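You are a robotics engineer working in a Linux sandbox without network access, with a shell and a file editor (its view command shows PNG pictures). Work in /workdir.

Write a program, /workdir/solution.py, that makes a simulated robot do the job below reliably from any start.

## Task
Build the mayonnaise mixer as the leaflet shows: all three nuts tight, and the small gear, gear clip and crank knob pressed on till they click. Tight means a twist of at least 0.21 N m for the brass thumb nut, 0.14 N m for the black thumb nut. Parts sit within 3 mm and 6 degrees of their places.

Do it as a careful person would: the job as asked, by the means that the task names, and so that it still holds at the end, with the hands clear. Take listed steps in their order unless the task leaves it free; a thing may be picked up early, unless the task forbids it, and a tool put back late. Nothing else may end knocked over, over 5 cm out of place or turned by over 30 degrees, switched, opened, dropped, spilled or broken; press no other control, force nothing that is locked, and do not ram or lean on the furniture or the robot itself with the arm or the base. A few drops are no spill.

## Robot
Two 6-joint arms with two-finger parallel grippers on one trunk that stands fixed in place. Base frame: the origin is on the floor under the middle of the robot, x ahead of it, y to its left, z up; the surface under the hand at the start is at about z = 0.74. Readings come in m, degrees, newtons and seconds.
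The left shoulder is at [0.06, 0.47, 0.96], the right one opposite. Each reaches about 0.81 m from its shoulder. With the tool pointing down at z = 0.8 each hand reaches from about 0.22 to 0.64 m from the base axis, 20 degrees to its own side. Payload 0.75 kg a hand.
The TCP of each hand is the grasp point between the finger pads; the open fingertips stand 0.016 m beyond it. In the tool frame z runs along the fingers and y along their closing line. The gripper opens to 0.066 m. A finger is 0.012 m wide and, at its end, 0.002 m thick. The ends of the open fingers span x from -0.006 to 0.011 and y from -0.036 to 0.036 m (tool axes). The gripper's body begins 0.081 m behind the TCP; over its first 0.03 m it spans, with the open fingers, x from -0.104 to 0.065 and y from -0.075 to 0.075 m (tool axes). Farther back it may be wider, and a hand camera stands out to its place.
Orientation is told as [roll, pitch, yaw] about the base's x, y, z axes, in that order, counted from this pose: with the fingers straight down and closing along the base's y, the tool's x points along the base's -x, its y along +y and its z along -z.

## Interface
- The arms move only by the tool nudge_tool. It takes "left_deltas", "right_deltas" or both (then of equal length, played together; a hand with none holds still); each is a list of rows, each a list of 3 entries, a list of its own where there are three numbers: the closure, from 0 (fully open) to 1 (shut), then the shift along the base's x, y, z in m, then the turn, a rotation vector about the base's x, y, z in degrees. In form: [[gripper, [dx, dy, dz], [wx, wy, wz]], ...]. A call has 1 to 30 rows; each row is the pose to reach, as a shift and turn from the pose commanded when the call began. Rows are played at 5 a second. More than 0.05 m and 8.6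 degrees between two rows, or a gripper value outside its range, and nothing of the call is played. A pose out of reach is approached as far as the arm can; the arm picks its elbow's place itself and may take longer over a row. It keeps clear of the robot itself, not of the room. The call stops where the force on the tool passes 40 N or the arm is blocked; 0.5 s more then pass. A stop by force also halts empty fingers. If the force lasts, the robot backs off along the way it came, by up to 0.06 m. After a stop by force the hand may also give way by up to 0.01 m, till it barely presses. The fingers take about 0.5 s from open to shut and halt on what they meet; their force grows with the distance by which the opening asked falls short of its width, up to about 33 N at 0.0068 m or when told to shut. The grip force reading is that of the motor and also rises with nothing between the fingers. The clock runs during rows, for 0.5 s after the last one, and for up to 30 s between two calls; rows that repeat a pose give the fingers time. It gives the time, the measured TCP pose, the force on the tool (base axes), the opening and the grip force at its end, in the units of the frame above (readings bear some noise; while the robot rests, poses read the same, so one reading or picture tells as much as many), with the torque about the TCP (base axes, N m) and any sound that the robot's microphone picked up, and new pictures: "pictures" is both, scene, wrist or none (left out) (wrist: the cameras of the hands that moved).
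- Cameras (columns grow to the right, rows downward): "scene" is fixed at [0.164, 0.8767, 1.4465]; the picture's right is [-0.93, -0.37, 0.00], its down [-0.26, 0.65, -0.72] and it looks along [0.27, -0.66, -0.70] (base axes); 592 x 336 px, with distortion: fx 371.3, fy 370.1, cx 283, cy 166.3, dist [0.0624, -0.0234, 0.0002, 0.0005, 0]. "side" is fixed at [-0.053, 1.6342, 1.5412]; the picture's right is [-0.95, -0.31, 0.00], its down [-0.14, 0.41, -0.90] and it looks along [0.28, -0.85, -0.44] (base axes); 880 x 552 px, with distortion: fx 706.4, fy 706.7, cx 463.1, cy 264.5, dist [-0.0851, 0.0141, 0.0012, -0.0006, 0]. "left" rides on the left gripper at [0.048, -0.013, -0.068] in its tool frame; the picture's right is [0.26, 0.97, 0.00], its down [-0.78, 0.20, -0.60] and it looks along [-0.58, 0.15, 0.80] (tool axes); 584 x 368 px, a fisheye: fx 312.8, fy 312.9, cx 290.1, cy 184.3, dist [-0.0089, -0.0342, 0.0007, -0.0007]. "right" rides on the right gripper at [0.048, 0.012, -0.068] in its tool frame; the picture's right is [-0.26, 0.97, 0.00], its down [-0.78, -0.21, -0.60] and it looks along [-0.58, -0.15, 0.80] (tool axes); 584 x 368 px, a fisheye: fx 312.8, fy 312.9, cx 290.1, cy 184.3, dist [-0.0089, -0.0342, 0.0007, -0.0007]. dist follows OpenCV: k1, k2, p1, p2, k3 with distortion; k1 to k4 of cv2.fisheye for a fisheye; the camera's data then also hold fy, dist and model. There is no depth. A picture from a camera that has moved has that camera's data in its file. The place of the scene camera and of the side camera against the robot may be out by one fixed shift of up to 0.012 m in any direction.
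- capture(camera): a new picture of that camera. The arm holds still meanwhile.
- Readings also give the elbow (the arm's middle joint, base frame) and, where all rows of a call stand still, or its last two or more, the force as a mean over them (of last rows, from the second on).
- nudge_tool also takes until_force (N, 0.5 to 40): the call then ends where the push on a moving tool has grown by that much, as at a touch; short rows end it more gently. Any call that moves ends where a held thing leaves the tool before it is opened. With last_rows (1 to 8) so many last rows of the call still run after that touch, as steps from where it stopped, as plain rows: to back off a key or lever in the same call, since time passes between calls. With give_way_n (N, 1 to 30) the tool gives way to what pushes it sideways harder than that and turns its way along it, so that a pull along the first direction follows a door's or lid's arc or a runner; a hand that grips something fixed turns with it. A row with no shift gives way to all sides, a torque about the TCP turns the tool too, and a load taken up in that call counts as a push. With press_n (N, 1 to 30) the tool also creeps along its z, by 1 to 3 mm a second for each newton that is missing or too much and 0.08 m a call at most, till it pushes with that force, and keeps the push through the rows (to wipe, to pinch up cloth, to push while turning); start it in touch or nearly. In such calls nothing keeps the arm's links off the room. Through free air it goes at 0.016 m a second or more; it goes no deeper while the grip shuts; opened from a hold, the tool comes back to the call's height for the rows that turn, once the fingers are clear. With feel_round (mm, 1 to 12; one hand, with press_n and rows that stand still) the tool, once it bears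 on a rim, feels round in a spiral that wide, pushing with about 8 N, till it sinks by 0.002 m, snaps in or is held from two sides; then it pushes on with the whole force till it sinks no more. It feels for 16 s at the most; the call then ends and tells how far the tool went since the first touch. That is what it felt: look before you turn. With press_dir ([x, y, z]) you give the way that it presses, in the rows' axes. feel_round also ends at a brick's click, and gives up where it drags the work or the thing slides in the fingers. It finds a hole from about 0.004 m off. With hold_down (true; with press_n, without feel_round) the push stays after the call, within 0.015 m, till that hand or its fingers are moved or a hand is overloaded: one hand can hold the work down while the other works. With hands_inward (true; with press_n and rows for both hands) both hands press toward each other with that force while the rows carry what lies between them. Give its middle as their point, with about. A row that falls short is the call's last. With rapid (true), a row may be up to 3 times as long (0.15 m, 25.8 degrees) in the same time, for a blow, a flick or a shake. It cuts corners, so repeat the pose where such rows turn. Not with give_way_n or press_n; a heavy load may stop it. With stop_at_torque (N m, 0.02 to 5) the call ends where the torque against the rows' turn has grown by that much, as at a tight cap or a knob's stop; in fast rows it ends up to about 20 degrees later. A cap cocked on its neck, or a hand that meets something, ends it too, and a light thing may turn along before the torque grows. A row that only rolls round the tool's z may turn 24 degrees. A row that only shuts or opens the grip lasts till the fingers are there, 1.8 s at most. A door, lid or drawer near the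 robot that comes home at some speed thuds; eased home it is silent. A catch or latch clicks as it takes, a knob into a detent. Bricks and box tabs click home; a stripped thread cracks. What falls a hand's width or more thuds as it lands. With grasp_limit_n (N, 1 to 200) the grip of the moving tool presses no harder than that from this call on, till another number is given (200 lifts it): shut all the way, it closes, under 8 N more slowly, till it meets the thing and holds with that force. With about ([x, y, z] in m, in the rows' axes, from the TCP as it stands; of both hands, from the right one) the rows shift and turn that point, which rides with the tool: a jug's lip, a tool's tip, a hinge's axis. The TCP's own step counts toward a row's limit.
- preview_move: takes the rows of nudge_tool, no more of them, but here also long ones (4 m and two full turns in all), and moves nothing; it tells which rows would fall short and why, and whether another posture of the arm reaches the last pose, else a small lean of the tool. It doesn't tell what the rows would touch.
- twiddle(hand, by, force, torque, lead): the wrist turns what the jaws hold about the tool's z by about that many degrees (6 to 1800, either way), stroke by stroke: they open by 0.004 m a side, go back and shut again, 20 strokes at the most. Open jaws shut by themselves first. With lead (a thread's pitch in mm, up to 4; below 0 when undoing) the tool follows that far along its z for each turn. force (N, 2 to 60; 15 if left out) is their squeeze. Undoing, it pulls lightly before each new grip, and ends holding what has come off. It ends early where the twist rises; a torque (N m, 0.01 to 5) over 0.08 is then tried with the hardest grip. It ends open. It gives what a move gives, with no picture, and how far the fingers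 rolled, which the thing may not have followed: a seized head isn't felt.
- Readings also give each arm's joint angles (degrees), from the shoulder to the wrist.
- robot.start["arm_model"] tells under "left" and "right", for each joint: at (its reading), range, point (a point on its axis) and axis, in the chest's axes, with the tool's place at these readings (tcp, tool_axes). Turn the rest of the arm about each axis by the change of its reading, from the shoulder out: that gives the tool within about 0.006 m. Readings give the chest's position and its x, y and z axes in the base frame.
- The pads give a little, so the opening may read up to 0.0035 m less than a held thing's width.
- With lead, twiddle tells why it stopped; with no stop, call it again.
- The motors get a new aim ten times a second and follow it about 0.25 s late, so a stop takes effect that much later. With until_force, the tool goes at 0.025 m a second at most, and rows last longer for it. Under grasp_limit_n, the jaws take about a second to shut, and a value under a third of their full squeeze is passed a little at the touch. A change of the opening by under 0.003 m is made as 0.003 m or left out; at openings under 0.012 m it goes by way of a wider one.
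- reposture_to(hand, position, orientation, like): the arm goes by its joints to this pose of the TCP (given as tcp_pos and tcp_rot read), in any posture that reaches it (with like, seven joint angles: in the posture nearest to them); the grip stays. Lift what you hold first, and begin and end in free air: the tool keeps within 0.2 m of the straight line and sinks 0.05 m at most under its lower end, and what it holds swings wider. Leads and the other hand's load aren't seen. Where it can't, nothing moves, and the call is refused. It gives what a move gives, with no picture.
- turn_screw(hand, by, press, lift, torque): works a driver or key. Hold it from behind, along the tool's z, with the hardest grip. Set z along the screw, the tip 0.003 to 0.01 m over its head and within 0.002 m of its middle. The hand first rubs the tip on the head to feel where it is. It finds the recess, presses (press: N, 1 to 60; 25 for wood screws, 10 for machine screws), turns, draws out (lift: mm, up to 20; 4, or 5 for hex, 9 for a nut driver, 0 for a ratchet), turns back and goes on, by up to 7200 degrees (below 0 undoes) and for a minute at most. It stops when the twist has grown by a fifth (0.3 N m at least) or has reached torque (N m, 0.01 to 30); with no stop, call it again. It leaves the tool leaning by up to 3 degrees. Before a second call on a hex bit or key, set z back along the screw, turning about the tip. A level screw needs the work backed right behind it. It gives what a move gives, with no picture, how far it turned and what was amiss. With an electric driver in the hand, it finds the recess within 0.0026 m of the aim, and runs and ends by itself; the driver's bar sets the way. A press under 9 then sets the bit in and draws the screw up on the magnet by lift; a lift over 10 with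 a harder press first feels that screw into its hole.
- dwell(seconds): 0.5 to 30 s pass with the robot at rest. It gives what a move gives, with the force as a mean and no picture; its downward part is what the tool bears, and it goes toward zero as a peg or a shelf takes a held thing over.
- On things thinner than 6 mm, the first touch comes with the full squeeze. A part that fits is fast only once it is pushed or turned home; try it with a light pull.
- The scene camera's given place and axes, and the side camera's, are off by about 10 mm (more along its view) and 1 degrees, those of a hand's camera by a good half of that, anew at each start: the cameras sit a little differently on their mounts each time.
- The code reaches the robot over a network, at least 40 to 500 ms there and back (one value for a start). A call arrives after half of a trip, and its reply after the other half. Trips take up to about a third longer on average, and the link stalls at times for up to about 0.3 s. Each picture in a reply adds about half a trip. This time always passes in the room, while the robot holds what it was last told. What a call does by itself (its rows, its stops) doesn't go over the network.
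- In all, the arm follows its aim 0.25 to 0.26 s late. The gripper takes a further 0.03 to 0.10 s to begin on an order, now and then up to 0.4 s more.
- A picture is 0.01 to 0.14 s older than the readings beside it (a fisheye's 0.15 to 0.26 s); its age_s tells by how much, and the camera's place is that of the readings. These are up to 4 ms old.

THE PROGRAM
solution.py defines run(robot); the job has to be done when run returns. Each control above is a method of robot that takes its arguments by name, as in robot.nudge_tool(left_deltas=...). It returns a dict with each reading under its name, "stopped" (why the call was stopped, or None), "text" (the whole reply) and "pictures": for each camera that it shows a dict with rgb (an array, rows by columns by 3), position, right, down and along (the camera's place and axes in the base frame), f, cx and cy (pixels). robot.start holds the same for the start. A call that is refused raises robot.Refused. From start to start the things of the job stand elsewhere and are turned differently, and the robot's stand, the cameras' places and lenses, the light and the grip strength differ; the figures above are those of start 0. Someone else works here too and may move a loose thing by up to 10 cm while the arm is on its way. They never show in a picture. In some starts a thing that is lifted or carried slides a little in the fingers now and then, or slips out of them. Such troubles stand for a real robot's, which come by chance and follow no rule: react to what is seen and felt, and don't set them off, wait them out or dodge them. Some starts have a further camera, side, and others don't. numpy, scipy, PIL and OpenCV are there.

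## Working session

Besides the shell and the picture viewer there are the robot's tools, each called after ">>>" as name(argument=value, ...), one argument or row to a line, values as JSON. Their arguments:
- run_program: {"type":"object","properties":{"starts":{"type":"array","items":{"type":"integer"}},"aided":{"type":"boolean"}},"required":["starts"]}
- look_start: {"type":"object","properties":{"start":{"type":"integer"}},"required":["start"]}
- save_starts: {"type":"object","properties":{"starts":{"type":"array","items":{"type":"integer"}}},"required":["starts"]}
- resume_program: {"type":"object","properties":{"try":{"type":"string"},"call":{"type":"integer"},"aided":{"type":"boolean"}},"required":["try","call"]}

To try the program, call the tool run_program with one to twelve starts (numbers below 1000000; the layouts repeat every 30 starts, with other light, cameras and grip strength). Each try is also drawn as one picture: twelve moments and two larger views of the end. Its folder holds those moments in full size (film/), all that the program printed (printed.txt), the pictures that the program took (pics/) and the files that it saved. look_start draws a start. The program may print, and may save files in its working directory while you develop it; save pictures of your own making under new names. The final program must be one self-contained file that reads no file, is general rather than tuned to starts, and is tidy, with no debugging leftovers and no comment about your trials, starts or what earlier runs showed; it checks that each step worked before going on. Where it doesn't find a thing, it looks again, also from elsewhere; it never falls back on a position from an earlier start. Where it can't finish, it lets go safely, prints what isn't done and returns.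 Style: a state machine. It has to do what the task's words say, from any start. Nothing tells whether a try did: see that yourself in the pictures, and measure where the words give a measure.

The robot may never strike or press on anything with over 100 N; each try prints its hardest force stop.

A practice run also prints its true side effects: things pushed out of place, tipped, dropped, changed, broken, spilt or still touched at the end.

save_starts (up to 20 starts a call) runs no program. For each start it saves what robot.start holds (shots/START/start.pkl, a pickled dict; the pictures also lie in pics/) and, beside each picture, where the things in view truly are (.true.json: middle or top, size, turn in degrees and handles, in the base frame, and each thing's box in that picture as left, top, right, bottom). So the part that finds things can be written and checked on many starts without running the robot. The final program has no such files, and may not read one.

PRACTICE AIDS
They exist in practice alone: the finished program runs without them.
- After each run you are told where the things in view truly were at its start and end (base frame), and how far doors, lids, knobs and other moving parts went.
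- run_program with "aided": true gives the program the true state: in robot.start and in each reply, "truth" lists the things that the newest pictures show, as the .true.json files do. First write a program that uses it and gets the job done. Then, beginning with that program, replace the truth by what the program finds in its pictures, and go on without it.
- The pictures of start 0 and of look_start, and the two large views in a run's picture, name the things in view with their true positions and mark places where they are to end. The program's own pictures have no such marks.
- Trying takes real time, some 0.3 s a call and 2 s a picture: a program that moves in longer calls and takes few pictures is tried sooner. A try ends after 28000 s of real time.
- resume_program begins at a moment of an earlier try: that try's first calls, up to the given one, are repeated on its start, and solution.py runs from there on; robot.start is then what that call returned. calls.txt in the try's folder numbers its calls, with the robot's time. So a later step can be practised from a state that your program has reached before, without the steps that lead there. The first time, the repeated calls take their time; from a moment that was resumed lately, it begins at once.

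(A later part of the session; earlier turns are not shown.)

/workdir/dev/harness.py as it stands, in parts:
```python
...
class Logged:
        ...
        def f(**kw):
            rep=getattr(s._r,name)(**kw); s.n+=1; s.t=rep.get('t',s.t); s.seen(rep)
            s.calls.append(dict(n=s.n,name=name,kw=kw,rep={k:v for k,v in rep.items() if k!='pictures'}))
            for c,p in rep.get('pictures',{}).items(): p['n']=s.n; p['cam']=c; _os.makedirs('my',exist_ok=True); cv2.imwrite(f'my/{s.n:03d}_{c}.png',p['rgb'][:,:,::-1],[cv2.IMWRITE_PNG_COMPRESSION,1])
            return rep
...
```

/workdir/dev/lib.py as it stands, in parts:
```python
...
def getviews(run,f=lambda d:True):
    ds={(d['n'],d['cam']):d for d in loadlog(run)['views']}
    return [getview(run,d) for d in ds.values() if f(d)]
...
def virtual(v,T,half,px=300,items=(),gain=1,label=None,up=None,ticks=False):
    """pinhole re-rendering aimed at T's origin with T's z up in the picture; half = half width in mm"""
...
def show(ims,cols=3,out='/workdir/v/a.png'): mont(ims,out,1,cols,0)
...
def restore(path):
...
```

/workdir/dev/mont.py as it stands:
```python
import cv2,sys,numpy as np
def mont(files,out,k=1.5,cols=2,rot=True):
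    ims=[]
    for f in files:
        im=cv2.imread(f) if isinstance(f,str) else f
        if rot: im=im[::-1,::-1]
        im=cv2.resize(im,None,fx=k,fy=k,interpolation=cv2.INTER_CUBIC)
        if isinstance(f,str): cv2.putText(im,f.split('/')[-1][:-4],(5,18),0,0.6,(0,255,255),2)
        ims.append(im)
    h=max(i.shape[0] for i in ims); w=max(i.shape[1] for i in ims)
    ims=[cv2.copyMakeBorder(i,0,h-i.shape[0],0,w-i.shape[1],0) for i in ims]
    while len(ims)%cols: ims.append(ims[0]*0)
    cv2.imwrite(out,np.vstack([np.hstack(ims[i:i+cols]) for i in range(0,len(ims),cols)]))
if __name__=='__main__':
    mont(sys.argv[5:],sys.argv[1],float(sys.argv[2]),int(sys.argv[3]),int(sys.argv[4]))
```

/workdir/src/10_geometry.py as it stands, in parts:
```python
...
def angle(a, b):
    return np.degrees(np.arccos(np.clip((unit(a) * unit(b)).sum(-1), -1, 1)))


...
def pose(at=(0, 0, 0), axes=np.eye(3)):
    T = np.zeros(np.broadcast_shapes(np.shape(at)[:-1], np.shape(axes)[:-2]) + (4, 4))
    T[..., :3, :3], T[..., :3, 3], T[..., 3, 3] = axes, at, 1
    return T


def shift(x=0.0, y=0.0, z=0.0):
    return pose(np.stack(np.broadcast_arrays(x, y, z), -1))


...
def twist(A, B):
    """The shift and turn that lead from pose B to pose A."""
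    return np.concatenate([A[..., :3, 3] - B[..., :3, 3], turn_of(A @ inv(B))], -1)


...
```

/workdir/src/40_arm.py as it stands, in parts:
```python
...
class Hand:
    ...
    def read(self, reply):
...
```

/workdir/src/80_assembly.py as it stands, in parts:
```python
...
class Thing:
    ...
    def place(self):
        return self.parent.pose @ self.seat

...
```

>>> run_program(
  starts=[75,77,78,79,82,83,86,127,114,100,106,111],
  aided=true,
)

```text
start 75: the program ran to its end; ended at 2002 s after 793 calls; force stops 0; side effects: none; picture: runs/030_start75/film.png
truly, at the start (base frame, m): mixer jar middle [0.536, 0.142, 0.789], turned -90.0 degrees; beater middle [0.375, 0.109, 0.808], turned 97.0 degrees; splash collar middle [0.536, 0.33, 0.759], turned 51.0 degrees; gear deck middle [0.505, -0.302, 0.785], turned -90.0 degrees; middle gear middle [0.598, -0.403, 0.756], turned -112.0 degrees; large gear middle [0.349, -0.242, 0.763], turned -90.0 degrees; oil dripper middle [0.306, 0.315, 0.778], turned -66.0 degrees; drip needle middle [0.448, 0.216, 0.758], turned 94.0 degrees; lemon dripper middle [0.393, 0.259, 0.778], turned 170.0 degrees; drip needle middle [0.306, 0.237, 0.758], turned 11.0 degrees; brass thumb nut middle [0.464, -0.438, 0.759], turned 146.0 degrees; brass thumb nut middle [0.373, -0.46, 0.753], turned 153.0 degrees; small gear middle [0.545, -0.224, 0.762], turned -90.0 degrees; gear clip middle [0.34, -0.117, 0.759], turned -90.0 degrees; black thumb nut middle [0.34, -0.052, 0.759], turned -90.0 degrees; crank knob middle [0.34, 0.013, 0.781], turned -90.0 degrees
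truly, at the end (base frame, m): mixer jar middle [0.465, -0.053, 0.807], turned -135.0 degrees; beater middle [0.466, -0.053, 0.831], turned 67.0 degrees; splash collar middle [0.464, -0.051, 0.845], turned 66.0 degrees; gear deck middle [0.501, -0.054, 0.881], turned -91.0 degrees; middle gear middle [0.499, -0.054, 0.875], turned -107.0 degrees; large gear middle [0.559, -0.055, 0.881], turned -92.0 degrees; oil dripper middle [0.438, -0.029, 0.885], turned 25.0 degrees; drip needle middle [0.44, -0.028, 0.899], turned -15.0 degrees; lemon dripper middle [0.437, -0.077, 0.885], turned 34.0 degrees; drip needle middle [0.438, -0.076, 0.899], turned 44.0 degrees; brass thumb nut middle [0.453, 0.031, 0.877], turned -123.0 degrees; brass thumb nut middle [0.449, -0.139, 0.877], turned -115.0 degrees; small gear middle [0.466, -0.053, 0.881], turned -61.0 degrees; gear clip middle [0.499, -0.054, 0.888], turned -31.0 degrees; black thumb nut middle [0.56, -0.055, 0.9], turned -46.0 degrees; crank knob middle [0.588, -0.056, 0.906], turned -66.0 degrees
Setback: the fingers missed the brass nut.
Setback: the brass nut is not where it was.
Setback: the left arm did not get through (out of reach).
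Setback: the left arm did not get through (out of reach).
Setback: the left arm did not get through (out of reach).
Setback: the left arm did not get through (out of reach).
Setback: the left arm did not get through (out of reach).
Setback: the left arm did not get through (out of reach).
Setback: the needle is not where it was.
Setback: the needle is not where it was.
Setback: the needle is not in its place.
Not done: ['needle']

start 77: the program ran to its end; ended at 1705 s after 699 calls; force stops 0; side effects: none; picture: runs/030_start77/film.png
truly, at the start (base frame, m): mixer jar middle [0.525, 0.188, 0.789], turned -90.0 degrees; beater middle [0.371, 0.182, 0.808], turned 159.0 degrees; splash collar middle [0.557, 0.372, 0.759], turned 155.0 degrees; gear deck middle [0.505, -0.252, 0.785], turned -90.0 degrees; middle gear middle [0.559, -0.307, 0.757], turned 95.0 degrees; large gear middle [0.343, -0.256, 0.763], turned 81.0 degrees; oil dripper middle [0.41, 0.273, 0.779], turned -90.0 degrees; drip needle middle [0.432, 0.375, 0.758], turned 41.0 degrees; lemon dripper middle [0.315, 0.385, 0.778], turned 21.0 degrees; drip needle middle [0.329, 0.295, 0.758], turned 105.0 degrees; brass thumb nut middle [0.371, -0.351, 0.759], turned -178.0 degrees; brass thumb nut middle [0.312, -0.399, 0.759], turned 95.0 degrees; small gear middle [0.53, -0.4, 0.762], turned 120.0 degrees; gear clip middle [0.344, -0.09, 0.759], turned -46.0 degrees; black thumb nut middle [0.34, -0.002, 0.759], turned -90.0 degrees; crank knob middle [0.34, 0.063, 0.781], turned -90.0 degrees
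truly, at the end (base frame, m): mixer jar middle [0.463, -0.009, 0.807], turned -141.0 degrees; beater middle [0.463, -0.009, 0.831], turned 63.0 degrees; splash collar middle [0.462, -0.008, 0.845], turned 150.0 degrees; gear deck middle [0.498, -0.012, 0.881], turned -95.0 degrees; middle gear middle [0.497, -0.011, 0.875], turned 50.0 degrees; large gear middle [0.557, -0.017, 0.881], turned -99.0 degrees; oil dripper middle [0.438, 0.017, 0.885], turned 175.0 degrees; drip needle middle [0.437, 0.019, 0.899], turned -19.0 degrees; lemon dripper middle [0.433, -0.031, 0.885], turned 136.0 degrees; drip needle middle [0.432, -0.029, 0.899], turned 55.0 degrees; brass thumb nut middle [0.457, 0.076, 0.877], turned 103.0 degrees; brass thumb nut middle [0.442, -0.093, 0.877], turned 15.0 degrees; small gear middle [0.463, -0.009, 0.881], turned -139.0 degrees; gear clip middle [0.497, -0.012, 0.888], turned -36.0 degrees; black thumb nut middle [0.557, -0.017, 0.9], turned -54.0 degrees; crank knob middle [0.586, -0.021, 0.906], turned -65.0 degrees
Setback: the small gear is not where it was.
Setback: the fingers missed the black nut.
built

start 78: the program ran to its end; ended at 2088 s after 836 calls; force stops 0; side effects: none; picture: runs/030_start78/film.png
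truly, at the start (base frame, m): mixer jar middle [0.575, 0.188, 0.789], turned -90.0 degrees; beater middle [0.375, 0.135, 0.808], turned 43.0 degrees; splash collar middle [0.549, 0.336, 0.759], turned 92.0 degrees; gear deck middle [0.555, -0.252, 0.785], turned -90.0 degrees; middle gear middle [0.603, -0.381, 0.757], turned 48.0 degrees; large gear middle [0.399, -0.192, 0.763], turned -90.0 degrees; oil dripper middle [0.355, 0.249, 0.778], turned -76.0 degrees; drip needle middle [0.376, 0.406, 0.753], turned 113.0 degrees; lemon dripper middle [0.434, 0.388, 0.778], turned -64.0 degrees; drip needle middle [0.41, 0.335, 0.758], turned 25.0 degrees; brass thumb nut middle [0.41, -0.28, 0.759], turned 34.0 degrees; brass thumb nut middle [0.354, -0.297, 0.759], turned -114.0 degrees; small gear middle [0.595, -0.174, 0.762], turned -90.0 degrees; gear clip middle [0.39, -0.067, 0.759], turned -90.0 degrees; black thumb nut middle [0.39, -0.002, 0.759], turned -90.0 degrees; crank knob middle [0.39, 0.063, 0.781], turned -90.0 degrees
truly, at the end (base frame, m): mixer jar middle [0.496, 0.024, 0.807], turned -119.0 degrees; beater middle [0.496, 0.024, 0.831], turned 146.0 degrees; splash collar middle [0.494, 0.023, 0.845], turned -11.0 degrees; gear deck middle [0.53, 0.027, 0.881], turned -85.0 degrees; middle gear middle [0.528, 0.026, 0.875], turned 16.0 degrees; large gear middle [0.588, 0.032, 0.881], turned -78.0 degrees; oil dripper middle [0.466, 0.045, 0.885], turned 1.0 degrees; drip needle middle [0.467, 0.045, 0.899], turned 155.0 degrees; lemon dripper middle [0.47, -0.004, 0.885], turned -30.0 degrees; drip needle middle [0.472, -0.003, 0.899], turned 20.0 degrees; brass thumb nut middle [0.472, 0.106, 0.877], turned -50.0 degrees; brass thumb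 nut middle [0.488, -0.063, 0.877], turned 139.0 degrees; small gear middle [0.495, 0.024, 0.881], turned -42.0 degrees; gear clip middle [0.528, 0.027, 0.888], turned -100.0 degrees; black thumb nut middle [0.589, 0.032, 0.9], turned -126.0 degrees; crank knob middle [0.617, 0.038, 0.906], turned -158.0 degrees
Setback: the fingers are held up at the jar.
Setback: the fingers missed the black nut.
built

start 79: the program ran to its end; ended at 1684 s after 707 calls; force stops 0; side effects: none; picture: runs/030_start79/film.png
truly, at the start (base frame, m): mixer jar middle [0.525, 0.138, 0.789], turned -90.0 degrees; beater middle [0.324, 0.109, 0.808], turned 4.0 degrees; splash collar middle [0.531, 0.365, 0.756], turned 122.0 degrees; gear deck middle [0.505, -0.302, 0.785], turned -90.0 degrees; middle gear middle [0.575, -0.493, 0.745], turned -27.0 degrees; large gear middle [0.366, -0.248, 0.763], turned -93.0 degrees; oil dripper middle [0.587, 0.227, 0.778], turned -141.0 degrees; drip needle middle [0.324, 0.349, 0.754], turned -32.0 degrees; lemon dripper middle [0.37, 0.273, 0.767], turned -168.0 degrees; drip needle middle [0.31, 0.226, 0.758], turned 168.0 degrees; brass thumb nut middle [0.353, -0.327, 0.759], turned -125.0 degrees; brass thumb nut middle [0.317, -0.45, 0.759], turned -75.0 degrees; small gear middle [0.62, -0.245, 0.75], turned -3.0 degrees; gear clip middle [0.367, -0.127, 0.759], turned 110.0 degrees; black thumb nut middle [0.34, -0.052, 0.759], turned -90.0 degrees; crank knob middle [0.341, 0.044, 0.762], turned 70.0 degrees
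truly, at the end (base frame, m): mixer jar middle [0.466, -0.054, 0.807], turned -122.0 degrees; beater middle [0.466, -0.054, 0.831], turned -40.0 degrees; splash collar middle [0.464, -0.054, 0.845], turned 17.0 degrees; gear deck middle [0.5, -0.054, 0.881], turned -91.0 degrees; middle gear middle [0.499, -0.054, 0.875], turned 41.0 degrees; large gear middle [0.56, -0.056, 0.881], turned -93.0 degrees; oil dripper middle [0.438, -0.03, 0.885], turned 176.0 degrees; drip needle middle [0.437, -0.03, 0.899], turned 60.0 degrees; lemon dripper middle [0.438, -0.077, 0.885], turned 84.0 degrees; drip needle middle [0.437, -0.076, 0.899], turned 29.0 degrees; brass thumb nut middle [0.453, 0.031, 0.877], turned 136.0 degrees; brass thumb nut middle [0.449, -0.139, 0.877], turned -43.0 degrees; small gear middle [0.466, -0.054, 0.881], turned 23.0 degrees; gear clip middle [0.499, -0.054, 0.888], turned -176.0 degrees; black thumb nut middle [0.56, -0.055, 0.9], turned -46.0 degrees; crank knob middle [0.589, -0.057, 0.906], turned -147.0 degrees
Setback: the fingers are held up at the jar.
built

start 82: the program ran to its end; ended at 1884 s after 786 calls; force stops 0; side effects: none; picture: runs/030_start82/film.png
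truly, at the start (base frame, m): mixer jar middle [0.558, 0.109, 0.789], turned -27.0 degrees; beater middle [0.385, 0.078, 0.808], turned -90.0 degrees; splash collar middle [0.524, 0.328, 0.754], turned -61.0 degrees; gear deck middle [0.505, -0.352, 0.785], turned -90.0 degrees; middle gear middle [0.55, -0.475, 0.757], turned 67.0 degrees; large gear middle [0.349, -0.292, 0.763], turned -90.0 degrees; oil dripper middle [0.409, 0.327, 0.766], turned 78.0 degrees; drip needle middle [0.356, 0.232, 0.758], turned 122.0 degrees; lemon dripper middle [0.42, 0.148, 0.778], turned -34.0 degrees; drip needle middle [0.304, 0.147, 0.757], turned 144.0 degrees; brass thumb nut middle [0.281, -0.398, 0.754], turned -88.0 degrees; brass thumb nut middle [0.356, -0.51, 0.753], turned 63.0 degrees; small gear middle [0.545, -0.274, 0.762], turned -90.0 degrees; gear clip middle [0.34, -0.167, 0.759], turned -90.0 degrees; black thumb nut middle [0.337, -0.087, 0.759], turned -88.0 degrees; crank knob middle [0.334, -0.015, 0.763], turned 124.0 degrees
truly, at the end (base frame, m): mixer jar middle [0.462, -0.104, 0.807], turned -12.0 degrees; beater middle [0.462, -0.104, 0.831], turned -90.0 degrees; splash collar middle [0.46, -0.103, 0.845], turned 151.0 degrees; gear deck middle [0.496, -0.104, 0.881], turned -89.0 degrees; middle gear middle [0.494, -0.104, 0.875], turned 77.0 degrees; large gear middle [0.555, -0.103, 0.881], turned -91.0 degrees; oil dripper middle [0.434, -0.081, 0.885], turned 138.0 degrees; drip needle middle [0.433, -0.082, 0.899], turned 47.0 degrees; lemon dripper middle [0.433, -0.129, 0.885], turned 27.0 degrees; drip needle middle [0.432, -0.128, 0.899], turned 43.0 degrees; brass thumb nut middle [0.444, -0.019, 0.877], turned -15.0 degrees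; brass thumb nut middle [0.447, -0.189, 0.877], turned -179.0 degrees; small gear middle [0.462, -0.104, 0.881], turned -75.0 degrees; gear clip middle [0.494, -0.104, 0.888], turned -17.0 degrees; black thumb nut middle [0.555, -0.103, 0.9], turned -57.0 degrees; crank knob middle [0.584, -0.103, 0.906], turned -127.0 degrees
Setback: the jar is not where it was.
Setback: the needle is not where it was.
Setback: the needle is not in its place.
built

start 83: the program ran to its end; ended at 1982 s after 696 calls; force stops 0; side effects: none; picture: runs/030_start83/film.png
truly, at the start (base frame, m): mixer jar middle [0.555, 0.083, 0.789], turned 179.0 degrees; beater middle [0.385, 0.078, 0.808], turned -90.0 degrees; splash collar middle [0.521, 0.317, 0.756], turned 132.0 degrees; gear deck middle [0.505, -0.352, 0.785], turned -90.0 degrees; middle gear middle [0.621, -0.517, 0.745], turned -54.0 degrees; large gear middle [0.349, -0.292, 0.763], turned -90.0 degrees; oil dripper middle [0.323, 0.335, 0.766], turned 22.0 degrees; drip needle middle [0.369, 0.243, 0.758], turned 59.0 degrees; lemon dripper middle [0.381, 0.152, 0.778], turned 31.0 degrees; drip needle middle [0.339, 0.271, 0.758], turned -79.0 degrees; brass thumb nut middle [0.366, -0.511, 0.753], turned -66.0 degrees; brass thumb nut middle [0.305, -0.432, 0.759], turned 33.0 degrees; small gear middle [0.616, -0.162, 0.75], turned 85.0 degrees; gear clip middle [0.34, -0.167, 0.759], turned -90.0 degrees; black thumb nut middle [0.34, -0.102, 0.759], turned -90.0 degrees; crank knob middle [0.34, -0.037, 0.781], turned -90.0 degrees
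truly, at the end (base frame, m): mixer jar middle [0.464, -0.101, 0.807], turned 146.0 degrees; beater middle [0.464, -0.101, 0.831], turned -89.0 degrees; splash collar middle [0.464, -0.102, 0.845], turned 12.0 degrees; gear deck middle [0.499, -0.102, 0.881], turned -90.0 degrees; middle gear middle [0.497, -0.101, 0.875], turned -27.0 degrees; large gear middle [0.558, -0.101, 0.881], turned -98.0 degrees; oil dripper middle [0.437, -0.078, 0.885], turned 142.0 degrees; drip needle middle [0.435, -0.127, 0.899], turned 18.0 degrees; lemon dripper middle [0.436, -0.125, 0.885], turned 60.0 degrees; drip needle middle [0.435, -0.076, 0.899], turned 70.0 degrees; brass thumb nut middle [0.449, -0.187, 0.877], turned 33.0 degrees; brass thumb nut middle [0.448, -0.017, 0.877], turned -162.0 degrees; small gear middle [0.464, -0.102, 0.881], turned 69.0 degrees; gear clip middle [0.497, -0.102, 0.888], turned 0.0 degrees; black thumb nut middle [0.558, -0.101, 0.9], turned -45.0 degrees; crank knob middle [0.587, -0.105, 0.906], turned -61.0 degrees
built

start 86: the program ran to its end; ended at 1769 s after 762 calls; force stops 0; side effects: none; picture: runs/030_start86/film.png
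truly, at the start (base frame, m): mixer jar middle [0.525, 0.138, 0.789], turned -90.0 degrees; beater middle [0.314, 0.148, 0.808], turned -1.0 degrees; splash collar middle [0.548, 0.371, 0.755], turned 154.0 degrees; gear deck middle [0.505, -0.302, 0.785], turned -90.0 degrees; middle gear middle [0.613, -0.359, 0.751], turned 31.0 degrees; large gear middle [0.319, -0.251, 0.763], turned 179.0 degrees; oil dripper middle [0.53, 0.242, 0.778], turned -67.0 degrees; drip needle middle [0.293, 0.328, 0.754], turned -48.0 degrees; lemon dripper middle [0.466, 0.241, 0.778], turned -134.0 degrees; drip needle middle [0.384, 0.365, 0.746], turned -68.0 degrees; brass thumb nut middle [0.322, -0.39, 0.759], turned -47.0 degrees; brass thumb nut middle [0.393, -0.285, 0.759], turned 98.0 degrees; small gear middle [0.624, -0.299, 0.75], turned -11.0 degrees; gear clip middle [0.365, -0.127, 0.759], turned 0.0 degrees; black thumb nut middle [0.344, -0.075, 0.759], turned 92.0 degrees; crank knob middle [0.34, 0.013, 0.781], turned -90.0 degrees
truly, at the end (base frame, m): mixer jar middle [0.466, -0.054, 0.807], turned -123.0 degrees; beater middle [0.467, -0.053, 0.831], turned -35.0 degrees; splash collar middle [0.465, -0.054, 0.845], turned 48.0 degrees; gear deck middle [0.502, -0.055, 0.881], turned -92.0 degrees; middle gear middle [0.5, -0.055, 0.875], turned 28.0 degrees; large gear middle [0.561, -0.057, 0.881], turned -93.0 degrees; oil dripper middle [0.441, -0.029, 0.885], turned -38.0 degrees; drip needle middle [0.438, -0.075, 0.899], turned 100.0 degrees; lemon dripper middle [0.439, -0.077, 0.885], turned 131.0 degrees; drip needle middle [0.441, -0.027, 0.899], turned 178.0 degrees; brass thumb nut middle [0.45, -0.138, 0.877], turned -60.0 degrees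; brass thumb nut middle [0.455, 0.032, 0.877], turned -170.0 degrees; small gear middle [0.467, -0.053, 0.881], turned 29.0 degrees; gear clip middle [0.501, -0.055, 0.888], turned 58.0 degrees; black thumb nut middle [0.561, -0.057, 0.9], turned 150.0 degrees; crank knob middle [0.59, -0.058, 0.906], turned -50.0 degrees
Setback: the fingers are held up at the jar.
Setback: the small gear is not where it was.
built

start 127: the program ran to its end; ended at 2188 s after 908 calls; force stops 0; side effects: none; picture: runs/030_start127/film.png
truly, at the start (base frame, m): mixer jar middle [0.575, 0.188, 0.789], turned -90.0 degrees; beater middle [0.375, 0.151, 0.808], turned -66.0 degrees; splash collar middle [0.56, 0.316, 0.759], turned 1.0 degrees; gear deck middle [0.555, -0.252, 0.785], turned -90.0 degrees; middle gear middle [0.611, -0.304, 0.757], turned 99.0 degrees; large gear middle [0.42, -0.194, 0.763], turned 0.0 degrees; oil dripper middle [0.46, 0.422, 0.766], turned -148.0 degrees; drip needle middle [0.466, 0.285, 0.758], turned -113.0 degrees; lemon dripper middle [0.421, 0.271, 0.778], turned 75.0 degrees; drip needle middle [0.347, 0.4, 0.754], turned 20.0 degrees; brass thumb nut middle [0.346, -0.084, 0.759], turned -53.0 degrees; brass thumb nut middle [0.367, -0.412, 0.75], turned 159.0 degrees; small gear middle [0.595, -0.174, 0.762], turned -90.0 degrees; gear clip middle [0.413, -0.089, 0.759], turned 5.0 degrees; black thumb nut middle [0.407, -0.041, 0.759], turned -150.0 degrees; crank knob middle [0.407, 0.075, 0.762], turned 148.0 degrees
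truly, at the end (base frame, m): mixer jar middle [0.504, 0.033, 0.807], turned -118.0 degrees; beater middle [0.504, 0.034, 0.831], turned 22.0 degrees; splash collar middle [0.504, 0.033, 0.845], turned -86.0 degrees; gear deck middle [0.538, 0.035, 0.881], turned -88.0 degrees; middle gear middle [0.536, 0.035, 0.875], turned 109.0 degrees; large gear middle [0.596, 0.038, 0.881], turned -84.0 degrees; oil dripper middle [0.475, 0.056, 0.885], turned -92.0 degrees; drip needle middle [0.475, 0.011, 0.899], turned -86.0 degrees; lemon dripper middle [0.476, 0.01, 0.885], turned 137.0 degrees; drip needle middle [0.475, 0.058, 0.899], turned 16.0 degrees; brass thumb nut middle [0.485, 0.118, 0.877], turned -47.0 degrees; brass thumb nut middle [0.492, -0.052, 0.877], turned -55.0 degrees; small gear middle [0.504, 0.034, 0.881], turned -83.0 degrees; gear clip middle [0.536, 0.035, 0.888], turned 6.0 degrees; black thumb nut middle [0.597, 0.037, 0.9], turned 178.0 degrees; crank knob middle [0.625, 0.041, 0.906], turned 106.0 degrees
Setback: the fingers are held up at the jar.
Setback: the fingers missed the middle gear.
Setback: the black nut does not go on.
Setback: the oil dripper is not where it was.
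Setback: the left arm did not get through (stopped in row 6 (left hand): the held thing left the tool; the commanded pose is now the measured one).
built

start 114: the program ran to its end; ended at 2407 s after 1048 calls; force stops 0; side effects: none; picture: runs/030_start114/film.png
truly, at the start (base frame, m): mixer jar middle [0.65, 0.232, 0.789], turned -157.0 degrees; beater middle [0.512, 0.195, 0.808], turned -172.0 degrees; splash collar middle [0.666, 0.421, 0.754], turned -55.0 degrees; gear deck middle [0.605, -0.252, 0.785], turned -90.0 degrees; middle gear middle [0.758, -0.357, 0.745], turned -50.0 degrees; large gear middle [0.449, -0.192, 0.763], turned -90.0 degrees; oil dripper middle [0.498, 0.467, 0.754], turned -16.0 degrees; drip needle middle [0.414, 0.388, 0.756], turned -16.0 degrees; lemon dripper middle [0.421, 0.298, 0.778], turned -9.0 degrees; drip needle middle [0.539, 0.395, 0.758], turned -93.0 degrees; brass thumb nut middle [0.511, -0.39, 0.759], turned -149.0 degrees; brass thumb nut middle [0.406, -0.283, 0.759], turned -7.0 degrees; small gear middle [0.621, -0.386, 0.762], turned 24.0 degrees; gear clip middle [0.44, -0.067, 0.759], turned -90.0 degrees; black thumb nut middle [0.44, -0.002, 0.759], turned -90.0 degrees; crank knob middle [0.44, 0.063, 0.781], turned -90.0 degrees
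truly, at the end (base frame, m): mixer jar middle [0.534, -0.021, 0.807], turned -179.0 degrees; beater middle [0.534, -0.021, 0.831], turned -146.0 degrees; splash collar middle [0.532, -0.022, 0.845], turned -133.0 degrees; gear deck middle [0.569, -0.026, 0.881], turned -97.0 degrees; middle gear middle [0.567, -0.026, 0.875], turned -50.0 degrees; large gear middle [0.627, -0.034, 0.881], turned -100.0 degrees; oil dripper middle [0.51, 0.005, 0.885], turned -52.0 degrees; drip needle middle [0.505, -0.04, 0.899], turned 45.0 degrees; lemon dripper middle [0.504, -0.042, 0.885], turned -91.0 degrees; drip needle middle [0.509, 0.004, 0.899], turned -6.0 degrees; brass thumb nut middle [0.51, -0.105, 0.877], turned -62.0 degrees; brass thumb nut middle [0.529, 0.064, 0.877], turned 49.0 degrees; small gear middle [0.534, -0.021, 0.881], turned -26.0 degrees; gear clip middle [0.568, -0.026, 0.888], turned -78.0 degrees; black thumb nut middle [0.628, -0.033, 0.9], turned -79.0 degrees; crank knob middle [0.656, -0.038, 0.906], turned -79.0 degrees
Setback: the black nut is not before the fingers.
Setback: the fingers are held up at the black nut.
Setback: the needle is not in its place.
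Setback: the needle is not in its place.
Setback: the needle is not where it was.
Setback: the needle is not where it was.
Setback: the needle is not where it was.
Setback: the needle is not where it was.
Not done: ['needle']

start 100: the program ran to its end; ended at 1820 s after 703 calls; force stops 0; side effects: none; picture: runs/030_start100/film.png
truly, at the start (base frame, m): mixer jar middle [0.525, 0.088, 0.789], turned -90.0 degrees; beater middle [0.329, 0.085, 0.808], turned 92.0 degrees; splash collar middle [0.525, 0.233, 0.759], turned -90.0 degrees; gear deck middle [0.505, -0.352, 0.785], turned -90.0 degrees; middle gear middle [0.607, -0.479, 0.753], turned -160.0 degrees; large gear middle [0.349, -0.292, 0.763], turned -90.0 degrees; oil dripper middle [0.386, 0.196, 0.778], turned -138.0 degrees; drip needle middle [0.387, 0.248, 0.758], turned 157.0 degrees; lemon dripper middle [0.488, 0.325, 0.766], turned -164.0 degrees; drip needle middle [0.334, 0.341, 0.746], turned -11.0 degrees; brass thumb nut middle [0.379, -0.498, 0.759], turned -94.0 degrees; brass thumb nut middle [0.443, -0.488, 0.759], turned -72.0 degrees; small gear middle [0.633, -0.365, 0.75], turned 107.0 degrees; gear clip middle [0.355, -0.166, 0.759], turned -159.0 degrees; black thumb nut middle [0.34, -0.102, 0.759], turned -90.0 degrees; crank knob middle [0.335, 0.0, 0.762], turned 173.0 degrees
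truly, at the end (base frame, m): mixer jar middle [0.464, -0.1, 0.807], turned -133.0 degrees; beater middle [0.464, -0.102, 0.831], turned 81.0 degrees; splash collar middle [0.464, -0.101, 0.845], turned -178.0 degrees; gear deck middle [0.499, -0.102, 0.881], turned -90.0 degrees; middle gear middle [0.498, -0.101, 0.875], turned -132.0 degrees; large gear middle [0.558, -0.102, 0.881], turned -94.0 degrees; oil dripper middle [0.437, -0.078, 0.885], turned 118.0 degrees; drip needle middle [0.436, -0.125, 0.899], turned 60.0 degrees; lemon dripper middle [0.437, -0.125, 0.885], turned 46.0 degrees; drip needle middle [0.436, -0.078, 0.899], turned 134.0 degrees; brass thumb nut middle [0.449, -0.186, 0.877], turned -84.0 degrees; brass thumb nut middle [0.45, -0.016, 0.877], turned -126.0 degrees; small gear middle [0.464, -0.103, 0.881], turned 134.0 degrees; gear clip middle [0.498, -0.102, 0.888], turned -127.0 degrees; black thumb nut middle [0.558, -0.102, 0.9], turned -45.0 degrees; crank knob middle [0.587, -0.104, 0.906], turned -97.0 degrees
built

start 106: the program ran to its end; ended at 1820 s after 697 calls; force stops 0; side effects: none; picture: runs/030_start106/film.png
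truly, at the start (base frame, m): mixer jar middle [0.475, 0.188, 0.789], turned -90.0 degrees; beater middle [0.335, 0.178, 0.808], turned -90.0 degrees; splash collar middle [0.512, 0.333, 0.759], turned 97.0 degrees; gear deck middle [0.455, -0.252, 0.785], turned -90.0 degrees; middle gear middle [0.537, -0.353, 0.757], turned 138.0 degrees; large gear middle [0.313, -0.172, 0.763], turned 9.0 degrees; oil dripper middle [0.404, 0.355, 0.778], turned -123.0 degrees; drip needle middle [0.382, 0.402, 0.77], turned 100.0 degrees; lemon dripper middle [0.325, 0.451, 0.754], turned -3.0 degrees; drip needle middle [0.283, 0.25, 0.758], turned -142.0 degrees; brass thumb nut middle [0.339, -0.366, 0.759], turned -149.0 degrees; brass thumb nut middle [0.395, -0.396, 0.759], turned 50.0 degrees; small gear middle [0.454, -0.415, 0.756], turned 163.0 degrees; gear clip middle [0.29, -0.067, 0.759], turned -90.0 degrees; black thumb nut middle [0.29, -0.002, 0.759], turned -90.0 degrees; crank knob middle [0.29, 0.063, 0.781], turned -90.0 degrees
truly, at the end (base frame, m): mixer jar middle [0.415, -0.006, 0.807], turned -120.0 degrees; beater middle [0.415, -0.006, 0.831], turned -33.0 degrees; splash collar middle [0.414, -0.006, 0.845], turned 6.0 degrees; gear deck middle [0.449, -0.008, 0.881], turned -92.0 degrees; middle gear middle [0.447, -0.008, 0.875], turned -173.0 degrees; large gear middle [0.508, -0.01, 0.881], turned -96.0 degrees; oil dripper middle [0.388, 0.018, 0.885], turned -155.0 degrees; drip needle middle [0.387, 0.019, 0.899], turned 49.0 degrees; lemon dripper middle [0.385, -0.029, 0.885], turned -47.0 degrees; drip needle middle [0.384, -0.03, 0.899], turned 45.0 degrees; brass thumb nut middle [0.404, 0.079, 0.877], turned 78.0 degrees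; brass thumb nut middle [0.397, -0.09, 0.877], turned 37.0 degrees; small gear middle [0.415, -0.006, 0.881], turned -42.0 degrees; gear clip middle [0.448, -0.008, 0.888], turned -92.0 degrees; black thumb nut middle [0.508, -0.01, 0.9], turned -92.0 degrees; crank knob middle [0.537, -0.013, 0.906], turned -95.0 degrees
Setback: the small gear is not where it was.
Setback: the small gear is not to be seen.
Setback: the right arm did not get through (stopped in row 6 (right hand): the held thing left the tool; the commanded pose is now the measured one).
built

start 111: the program ran to its end; ended at 2266 s after 780 calls; force stops 0; side effects: mixer nut1 on the floor; picture: runs/030_start111/film.png
truly, at the start (base frame, m): mixer jar middle [0.525, -0.012, 0.789], turned -90.0 degrees; beater middle [0.328, -0.016, 0.808], turned 67.0 degrees; splash collar middle [0.549, 0.173, 0.759], turned 69.0 degrees; gear deck middle [0.505, -0.452, 0.785], turned -90.0 degrees; middle gear middle [0.666, -0.519, 0.745], turned -156.0 degrees; large gear middle [0.349, -0.392, 0.763], turned -90.0 degrees; oil dripper middle [0.381, 0.229, 0.766], turned 173.0 degrees; drip needle middle [0.367, 0.093, 0.758], turned 178.0 degrees; lemon dripper middle [0.433, 0.238, 0.766], turned 111.0 degrees; drip needle middle [0.336, 0.089, 0.758], turned 138.0 degrees; brass thumb nut middle [0.316, -0.494, 0.759], turned -86.0 degrees; brass thumb nut middle [0.322, -0.309, 0.759], turned 64.0 degrees; small gear middle [0.614, -0.16, 0.75], turned 78.0 degrees; gear clip middle [0.35, -0.24, 0.759], turned -14.0 degrees; black thumb nut middle [0.348, -0.188, 0.759], turned 39.0 degrees; crank knob middle [0.34, -0.137, 0.781], turned -90.0 degrees
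truly, at the end (base frame, m): 
Setback: the left arm did not get through (stopped in row 7 (left hand): the held thing left the tool; the commanded pose is now the measured one).
Setback: the right hand did not get through (stopped in row 6 (right hand): the held thing left the tool; the commanded pose is now the measured one).
Setback: the right hand did not get through (stopped in row 7 (right hand): the held thing left the tool; the commanded pose is now the measured one).
Setback: the needle is not where it was.
Setback: the right arm did not get through (stopped in row 9 (right hand): the held thing left the tool; the commanded pose is now the measured one).
Setback: the brass nut is not to be seen.
Setback: the brass nut is not to be seen.
Setback: the brass nut is not to be seen.
Setback: the brass nut is not to be seen.
Setback: the brass nut is not to be seen.
Setback: the needle is not where it was.
Setback: the needle is not in its place.
Setback: the needle is not in its place.
Not done: ['brass nut']
```

```bash
cd /workdir
for s in 75 114; do echo "== $s"; awk '/STATE choose_part lemon|STATE choose_part needle/{f=1} f' runs/030_start$s/log.txt | grep -v "STATE\|aimed\|entering\|seating" | cut -c1-170 | tail -n 62; done
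```

```text
== 75
[675 1666s cpu217] spot needle 0.57 426 [-0.38 -0.53 -2.15] 83.56 -1.0
[675 1666s cpu218] plan left 5.33 least 2.46 1.36 lean 60 [ 0.  0. 53.] 29.6
[677 1677s cpu218] last look 0.36 225 [ 0.26  0.55  0.4   0.02 -0.39  0.14]
[680 1681s cpu218] gripped 14.4 15.6 [-1.25 -0.61  2.13 -0.19 -0.26 -0.2 ] 33.0
[681 1683s cpu218] in hand 0.58 158 14.4 [-0.31  0.16 -0.06 -0.06  0.35 -0.18]
[682 1686s cpu218] SETBACK the left arm did not get through (out of reach)
[685 1690s cpu218] SETBACK the left arm did not get through (out of reach)
[688 1693s cpu218] SETBACK the left arm did not get through (out of reach)
[691 1696s cpu218] SETBACK the left arm did not get through (out of reach)
[694 1700s cpu218] SETBACK the left arm did not get through (out of reach)
[697 1703s cpu218] SETBACK the left arm did not get through (out of reach)
[697 1703s cpu218] SKIPPED needle
[700 1709s cpu218] in hand 0.63 161 14.4 [-0.09  0.09  0.2   0.03 -0.19  0.11]
[702 1713s cpu218] put down [ 0.3   0.4   0.29 -0.12  0.11 -0.44]
[705 1718s cpu219] route 13 -1.31 16.06 29.26 16.06
[707 1725s cpu221] spot needle 0.08 234 [ 14.23  11.66 -18.23] 114.62 -0.19
[707 1725s cpu221] SETBACK the needle is not where it was
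[711 1738s cpu242] claim needle 0.29 [ 73.8  167.13  50.24] True
[713 1765s cpu243] spot needle 0.12 297 [ -3.46  12.19 -37.63] 109.8 2.61
[713 1765s cpu243] SETBACK the needle is not where it was
[741 1848s cpu267] claim needle 0.62 [-156.71  269.89    8.17] True
[744 1881s cpu269] spot needle 0.52 454 [-0.26 -1.7  -1.24] 83.85 -1.23
[744 1881s cpu270] plan left 4.22 least 2.11 1.19 lean -44 [ 0.  0. 53.] 29.6
[745 1887s cpu270] last look 0.63 225 [ 0.5   0.74 -0.49 -0.18 -0.1  -0.59]
[750 1893s cpu270] gripped 14.4 15.6 [ 1.07 -0.14  0.26  0.49  0.64  0.49] 32.3
[751 1895s cpu270] in hand 0.53 174 14.4 [ 0.44  0.2   0.01  0.16  0.22 -0.4 ]
[753 1902s cpu270] in hand 0.7 173 14.4 [ 0.13  0.05 -0.23 -0.23  0.2   0.5 ]
[753 1902s cpu270] parent 0.74 53 [-1.58  1.1  -0.52  0.13 -0.13  0.  ]
[763 1924s cpu271] mixer 0.88 570 [ 0.23 -0.38 -1.1   0.12  0.03  0.15] base [ 1.3  -1.56] -1.17
[763 1924s cpu271] CHECK needle 0.21 248 [-3.69 12.46 -0.39] 12.33 TRUE [-27 -24 147] z [117 177] tilt 3
[763 1924s cpu271] SETBACK the needle is not in its place
[765 1930s cpu271] mixer 0.84 533 [-0.05 -0.51 -0.5   0.    0.02  0.09] base [ 1.3  -1.56] -1.17
[765 1930s cpu271] BASE TRUE [ 36  -2 129] z [108 150] tilt 0 [-91.0]
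[767 1937s cpu272] mixer 0.85 476 [ 0.51 -0.55 -0.52  0.06 -0.23  0.  ] base [ 1.3  -1.56] -1.17
[767 1937s cpu272] CHECK lemon dripper 0.74 309 [-1.06  1.28 -1.41] 0.76 TRUE [-28 -25 133] z [107 160] tilt 0
[769 1942s cpu272] mixer 0.87 446 [ 0.27 -0.28 -0.67  0.07 -0.17  0.14] base [ 1.3  -1.56] -1.17
[769 1942s cpu272] CHECK needle 0.39 218 [ 1.73  2.18 -2.71] 0.87 TRUE [-27 -24 147] z [117 177] tilt 3
[772 1956s cpu273] spot needle 0.56 424 [ 0.76 -0.48 -0.71] 84.29 -0.33
[772 1956s cpu274] plan left 4.91 least 2.11 1.36 lean 60 [ 0.  0. 53.] 29.6
[773 1963s cpu274] last look 0.7 225 [-0.58  0.3  -0.29  0.19  0.3   0.09]
[778 1969s cpu274] gripped 14.4 15.6 [-0.17 -0.78  1.7   0.04 -0.16  0.07] 33.3
[779 1971s cpu274] in hand 0.69 161 14.4 [-0.6   0.24 -0.61 -0.03  0.38 -0.12]
[781 1978s cpu274] in hand 0.55 162 14.4 [-0.08 -0.05 -0.    0.04  0.14  0.15]
[781 1978s cpu274] parent 0.85 97 [-1.86  1.83 -0.19  0.18  0.08 -0.  ]
[792 1998s cpu275] mixer 0.84 380 [-0.18  0.01  0.09 -0.07 -0.15  0.06] base [ 1.3  -1.56] -1.17
[792 1998s cpu275] CHECK needle 0.54 275 [-1.89  0.47  0.12] 3.83 TRUE [-25  24 147] z [116 178] tilt 4
[793 2002s cpu275] END ['needle']
== 114
[902 1884s cpu231] in hand 0.48 179 14.3 [-0.42  0.11  1.08  0.03  0.58 -0.06]
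[905 1894s cpu231] in hand 0.58 179 14.3 [-0.11 -0.04  0.19 -0.06  0.16  0.11]
[905 1894s cpu231] parent 0.85 51 [-1.76  1.23 -0.6   0.12 -0.15  0.  ]
[917 1915s cpu231] mixer 0.84 378 [ 1.41 -0.22  0.4  -0.19 -0.14  0.11] base [-7.12 -5.18] -5.58
[917 1915s cpu231] CHECK needle 0.27 228 [-10.09   6.04  -2.69] 10.16 TRUE [-57   6 147] z [116 178] tilt 3
[917 1915s cpu231] SETBACK the needle is not in its place
[919 1924s cpu232] mixer 0.83 370 [ 2.48 -0.4   0.4  -0.24 -0.11  0.11] base [-7.12 -5.18] -5.58
[919 1924s cpu232] BASE TRUE [  4 -24 129] z [108 150] tilt 0 [-97.0]
[921 1931s cpu232] mixer 0.83 371 [-1.79  0.06  0.24 -0.04 -0.09 -0.1 ] base [-4.64 -5.58] -5.47
[921 1931s cpu232] CHECK oil dripper 0.7 282 [ 0.66 -2.66 -2.83] 1.15 TRUE [-55   7 133] z [107 160] tilt 0
[923 1936s cpu233] mixer 0.8 350 [ 0.44  0.27  0.13 -0.1  -0.11  0.03] base [-6.44 -5.52] -5.57
[923 1936s cpu233] CHECK needle 0.3 245 [-5.55 13.56 -2.18] 10.74 TRUE [-57   6 147] z [116 178] tilt 3
[923 1936s cpu233] SETBACK the needle is not in its place
[925 1945s cpu233] mixer 0.82 426 [ 1.36  0.41  0.04 -0.21  0.17  0.08] base [-6.44 -5.52] -5.57
[925 1945s cpu233] BASE TRUE [  4 -24 129] z [108 150] tilt 0 [-97.0]
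[927 1952s cpu233] mixer 0.84 337 [ 0.52  0.26  0.09 -0.02 -0.22  0.05] base [-6.44 -5.52] -5.57
[927 1952s cpu233] CHECK oil dripper 0.6 374 [-0.1  -2.45 -2.78] 1.32 TRUE [-55   7 133] z [107 160] tilt 0
[932 1967s cpu275] claim needle 0.57 [151.58  71.67   9.86] True
[932 1967s cpu275] claim needle 0.42 [ 45.35 -42.87 131.16] False
[935 2008s cpu276] spot needle 0.27 453 [-16.67   8.22  -7.44] 108.27 -4.57
[935 2008s cpu276] SETBACK the needle is not where it was
[963 2092s cpu362] claim needle 0.35 [ 87.46  23.97 168.16] True
[963 2092s cpu362] claim needle 0.32 [-158.6  -404.69   -1.51] False
[963 2092s cpu362] claim needle 0.26 [-152.7   356.21   48.75] False
[963 2092s cpu362] claim needle 0.25 [-168.45 -401.99   -1.73] False
[963 2092s cpu362] claim needle 0.24 [ 21.02  50.85 122.14] False
[963 2092s cpu362] claim needle 0.24 [-167.86  340.55   37.27] False
[963 2092s cpu362] claim needle 0.21 [-181.61 -533.74   -2.91] False
[963 2092s cpu362] claim needle 0.2 [-177.72 -335.5     6.29] False
[963 2092s cpu362] claim needle 0.2 [118.74   1.26  10.43] False
[965 2130s cpu364] spot needle 0.14 211 [ -5.82  -4.36 -44.05] 109.0 0.0
[965 2130s cpu364] SETBACK the needle is not where it was
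[970 2150s cpu441] claim needle 0.35 [-57.41 -12.34 136.42] True
[972 2187s cpu442] spot needle 0.01 267 [ 11.84   2.38 -11.94] 104.62 0.0
[972 2187s cpu442] SETBACK the needle is not where it was
[1000 2269s cpu532] claim needle 0.28 [-226.35 -491.47    6.12] True
[1000 2269s cpu532] claim needle 0.27 [ 50.6   16.55 128.03] False
[1000 2269s cpu532] claim needle 0.25 [-53.07 -98.83 127.68] False
[1000 2269s cpu532] claim needle 0.21 [-223.15 -450.29   38.24] False
[1000 2269s cpu532] claim needle 0.2 [131.1  101.82   3.25] False
[1002 2304s cpu533] spot needle 0.0 456 [ 17.16  -7.23 -10.67] 104.1 -2.03
[1002 2304s cpu533] SETBACK the needle is not where it was
[1002 2304s cpu533] SKIPPED needle
[1005 2315s cpu534] spot needle 0.67 456 [ 1.64 -1.79 -1.31] 79.26 -1.33
[1005 2315s cpu535] plan left 4.04 least 1.93 1.52 lean -44 [ 0.  0. 53.] 29.6
[1006 2322s cpu535] last look 0.71 225 [ 0.19 -0.42 -2.08  0.17  0.04  0.47]
[1010 2326s cpu535] gripped 14.5 15.6 [ 0.53  0.22 -0.05 -0.03 -0.01 -0.11] 31.0
[1011 2328s cpu535] in hand 0.72 175 14.5 [ 0.    0.12 -0.21 -0.    0.67  0.01]
[1013 2334s cpu535] in hand 0.49 178 14.5 [ 0.56  0.04 -0.9   0.06 -0.68 -0.16]
[1013 2334s cpu536] parent 0.8 55 [-2.16  1.79 -0.71  0.05 -0.09  0.  ]
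[1024 2354s cpu536] mixer 0.85 359 [ 0.08 -0.33 -0.21 -0.17 -0.07  0.06] base [-6.44 -5.52] -5.57
[1024 2354s cpu536] CHECK needle 0.51 274 [-0.43 -0.11  1.55] 3.82 TRUE [-60 -38 147] z [117 178] tilt 3
[1026 2361s cpu538] spot needle 0.46 274 [-0.83  4.24  0.71] 2.9 0.0
[1026 2361s cpu538] plan right 3.38 least 1.64 1.74 lean -36 [ 0.  0. 53.] 29.6
[1028 2371s cpu538] last look 0.69 127 [-2.37 -0.25 -1.65 -1.91 -3.12 -0.  ]
[1031 2375s cpu538] gripped 14.5 15.6 [ 0.03 -1.45  1.73  0.32 -0.16 -0.01] 30.2
[1032 2377s cpu539] in hand 0.61 169 14.5 [-0.74  0.26  0.21 -0.89  0.48  1.46]
[1034 2380s cpu539] in hand 0.75 168 14.5 [ 0.23  0.06 -0.28  0.    0.44 -0.03]
[1034 2380s cpu539] parent 0.84 88 [-1.84  1.23 -1.34 -0.16  0.19 -0.  ]
[1047 2402s cpu540] mixer 0.91 386 [ 0.63  0.65 -0.15  0.09  0.07  0.04] base [-6.44 -5.52] -5.57
[1047 2402s cpu540] CHECK needle 0.61 274 [ 0.23  3.1  -0.03] 4.12 TRUE [-56   6 147] z [116 178] tilt 3
[1048 2407s cpu540] END ['needle']
```

```bash
cd /workdir; export OMP_NUM_THREADS=1 OPENBLAS_NUM_THREADS=1; cat > dev/t2.py <<'EOF'
exec(open('/workdir/dev/lib.py').read())
ims=[]
for run,k in (('030_start75',0),('030_start114',0),('030_start114',1),('030_start82',None)):
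    L=open(f'runs/{run}/log.txt').read().split('\n')
    ns=[int(l[1:].split()[0]) for l in L if 'needle is not in its place' in l]; n=ns[k or 0]
    job=restore(f'runs/{run}/ck/{n-2}.pkl')[0]; th=job.thing
    print(run,n,twist(th.pose,th.place),angle(th.pose[:3,2],Z))
    for v in getviews(run,lambda d:n-2<d['n']<=n): ims.append(virtual(v,th.place@shift(z=45),35,340,[(th.part.shape,th.pose)],gain=1.4,label=f'{run} {v.n}'))
show(ims,4)
EOF
python3 dev/t2.py
```

```text
Traceback (most recent call last):
  File "/workdir/dev/t2.py", line 6, in <module>
    job=restore(f'runs/{run}/ck/{n-2}.pkl')[0]; th=job.thing
        ~~~~~~~^^^^^^^^^^^^^^^^^^^^^^^^^^^^
  File "<string>", line 130, in restore
  File "<string>", line 59, in restore
FileNotFoundError: [Errno 2] No such file or directory: 'runs/030_start75/ck/761.pkl'
```

```bash
cd /workdir; export OMP_NUM_THREADS=1 OPENBLAS_NUM_THREADS=1; cat >> dev/lib.py <<'EOF'
def ck_before(run,n):
    m=max(k for k in (int(f[:-4]) for f in os.listdir(f'/workdir/runs/{run}/ck')) if k<n); job,state=restore(f'/workdir/runs/{run}/ck/{m}.pkl'); job.n=m; job.state=state; return job
def lines(run,word): return [(int(l[1:].split()[0]),l.strip()) for l in open(f'/workdir/runs/{run}/log.txt') if word in l and l[0]=='[']
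EOF
cat > dev/t2.py <<'EOF'
exec(open('/workdir/dev/lib.py').read())
ims=[]
for run,k in (('030_start75',0),('030_start114',0),('030_start114',1),('030_start82',0)):
    n=lines(run,'needle is not in its place')[k][0]
    job=ck_before(run,n); th=job.thing if job.state=='check_part' else job.step
    print(run,n,job.state,twist(th.pose,th.place),angle(th.pose[:3,2],Z))
    for v in getviews(run,lambda d:job.n<d['n']<=n): ims.append(virtual(v,th.place@shift(z=45),35,340,[(th.part.shape,th.pose)],gain=1.4,label=f'{run} {v.n}'))
show(ims,4)
EOF
python3 dev/t2.py
```

```text
030_start75 763 check_part [-2.6   2.72  0.22  1.15 -0.28 14.93] 1.1777367689955167
030_start114 917 check_part [ -3.62   3.4   -0.53   1.13  -1.13 135.44] 1.2485633489943893
030_start114 923 check_part [ -3.6    6.12  -0.53   1.13  -1.13 135.44] 1.2485633489943893
030_start82 779 check_part [1.68 0.26 0.   0.   0.   0.01] 0.0
```

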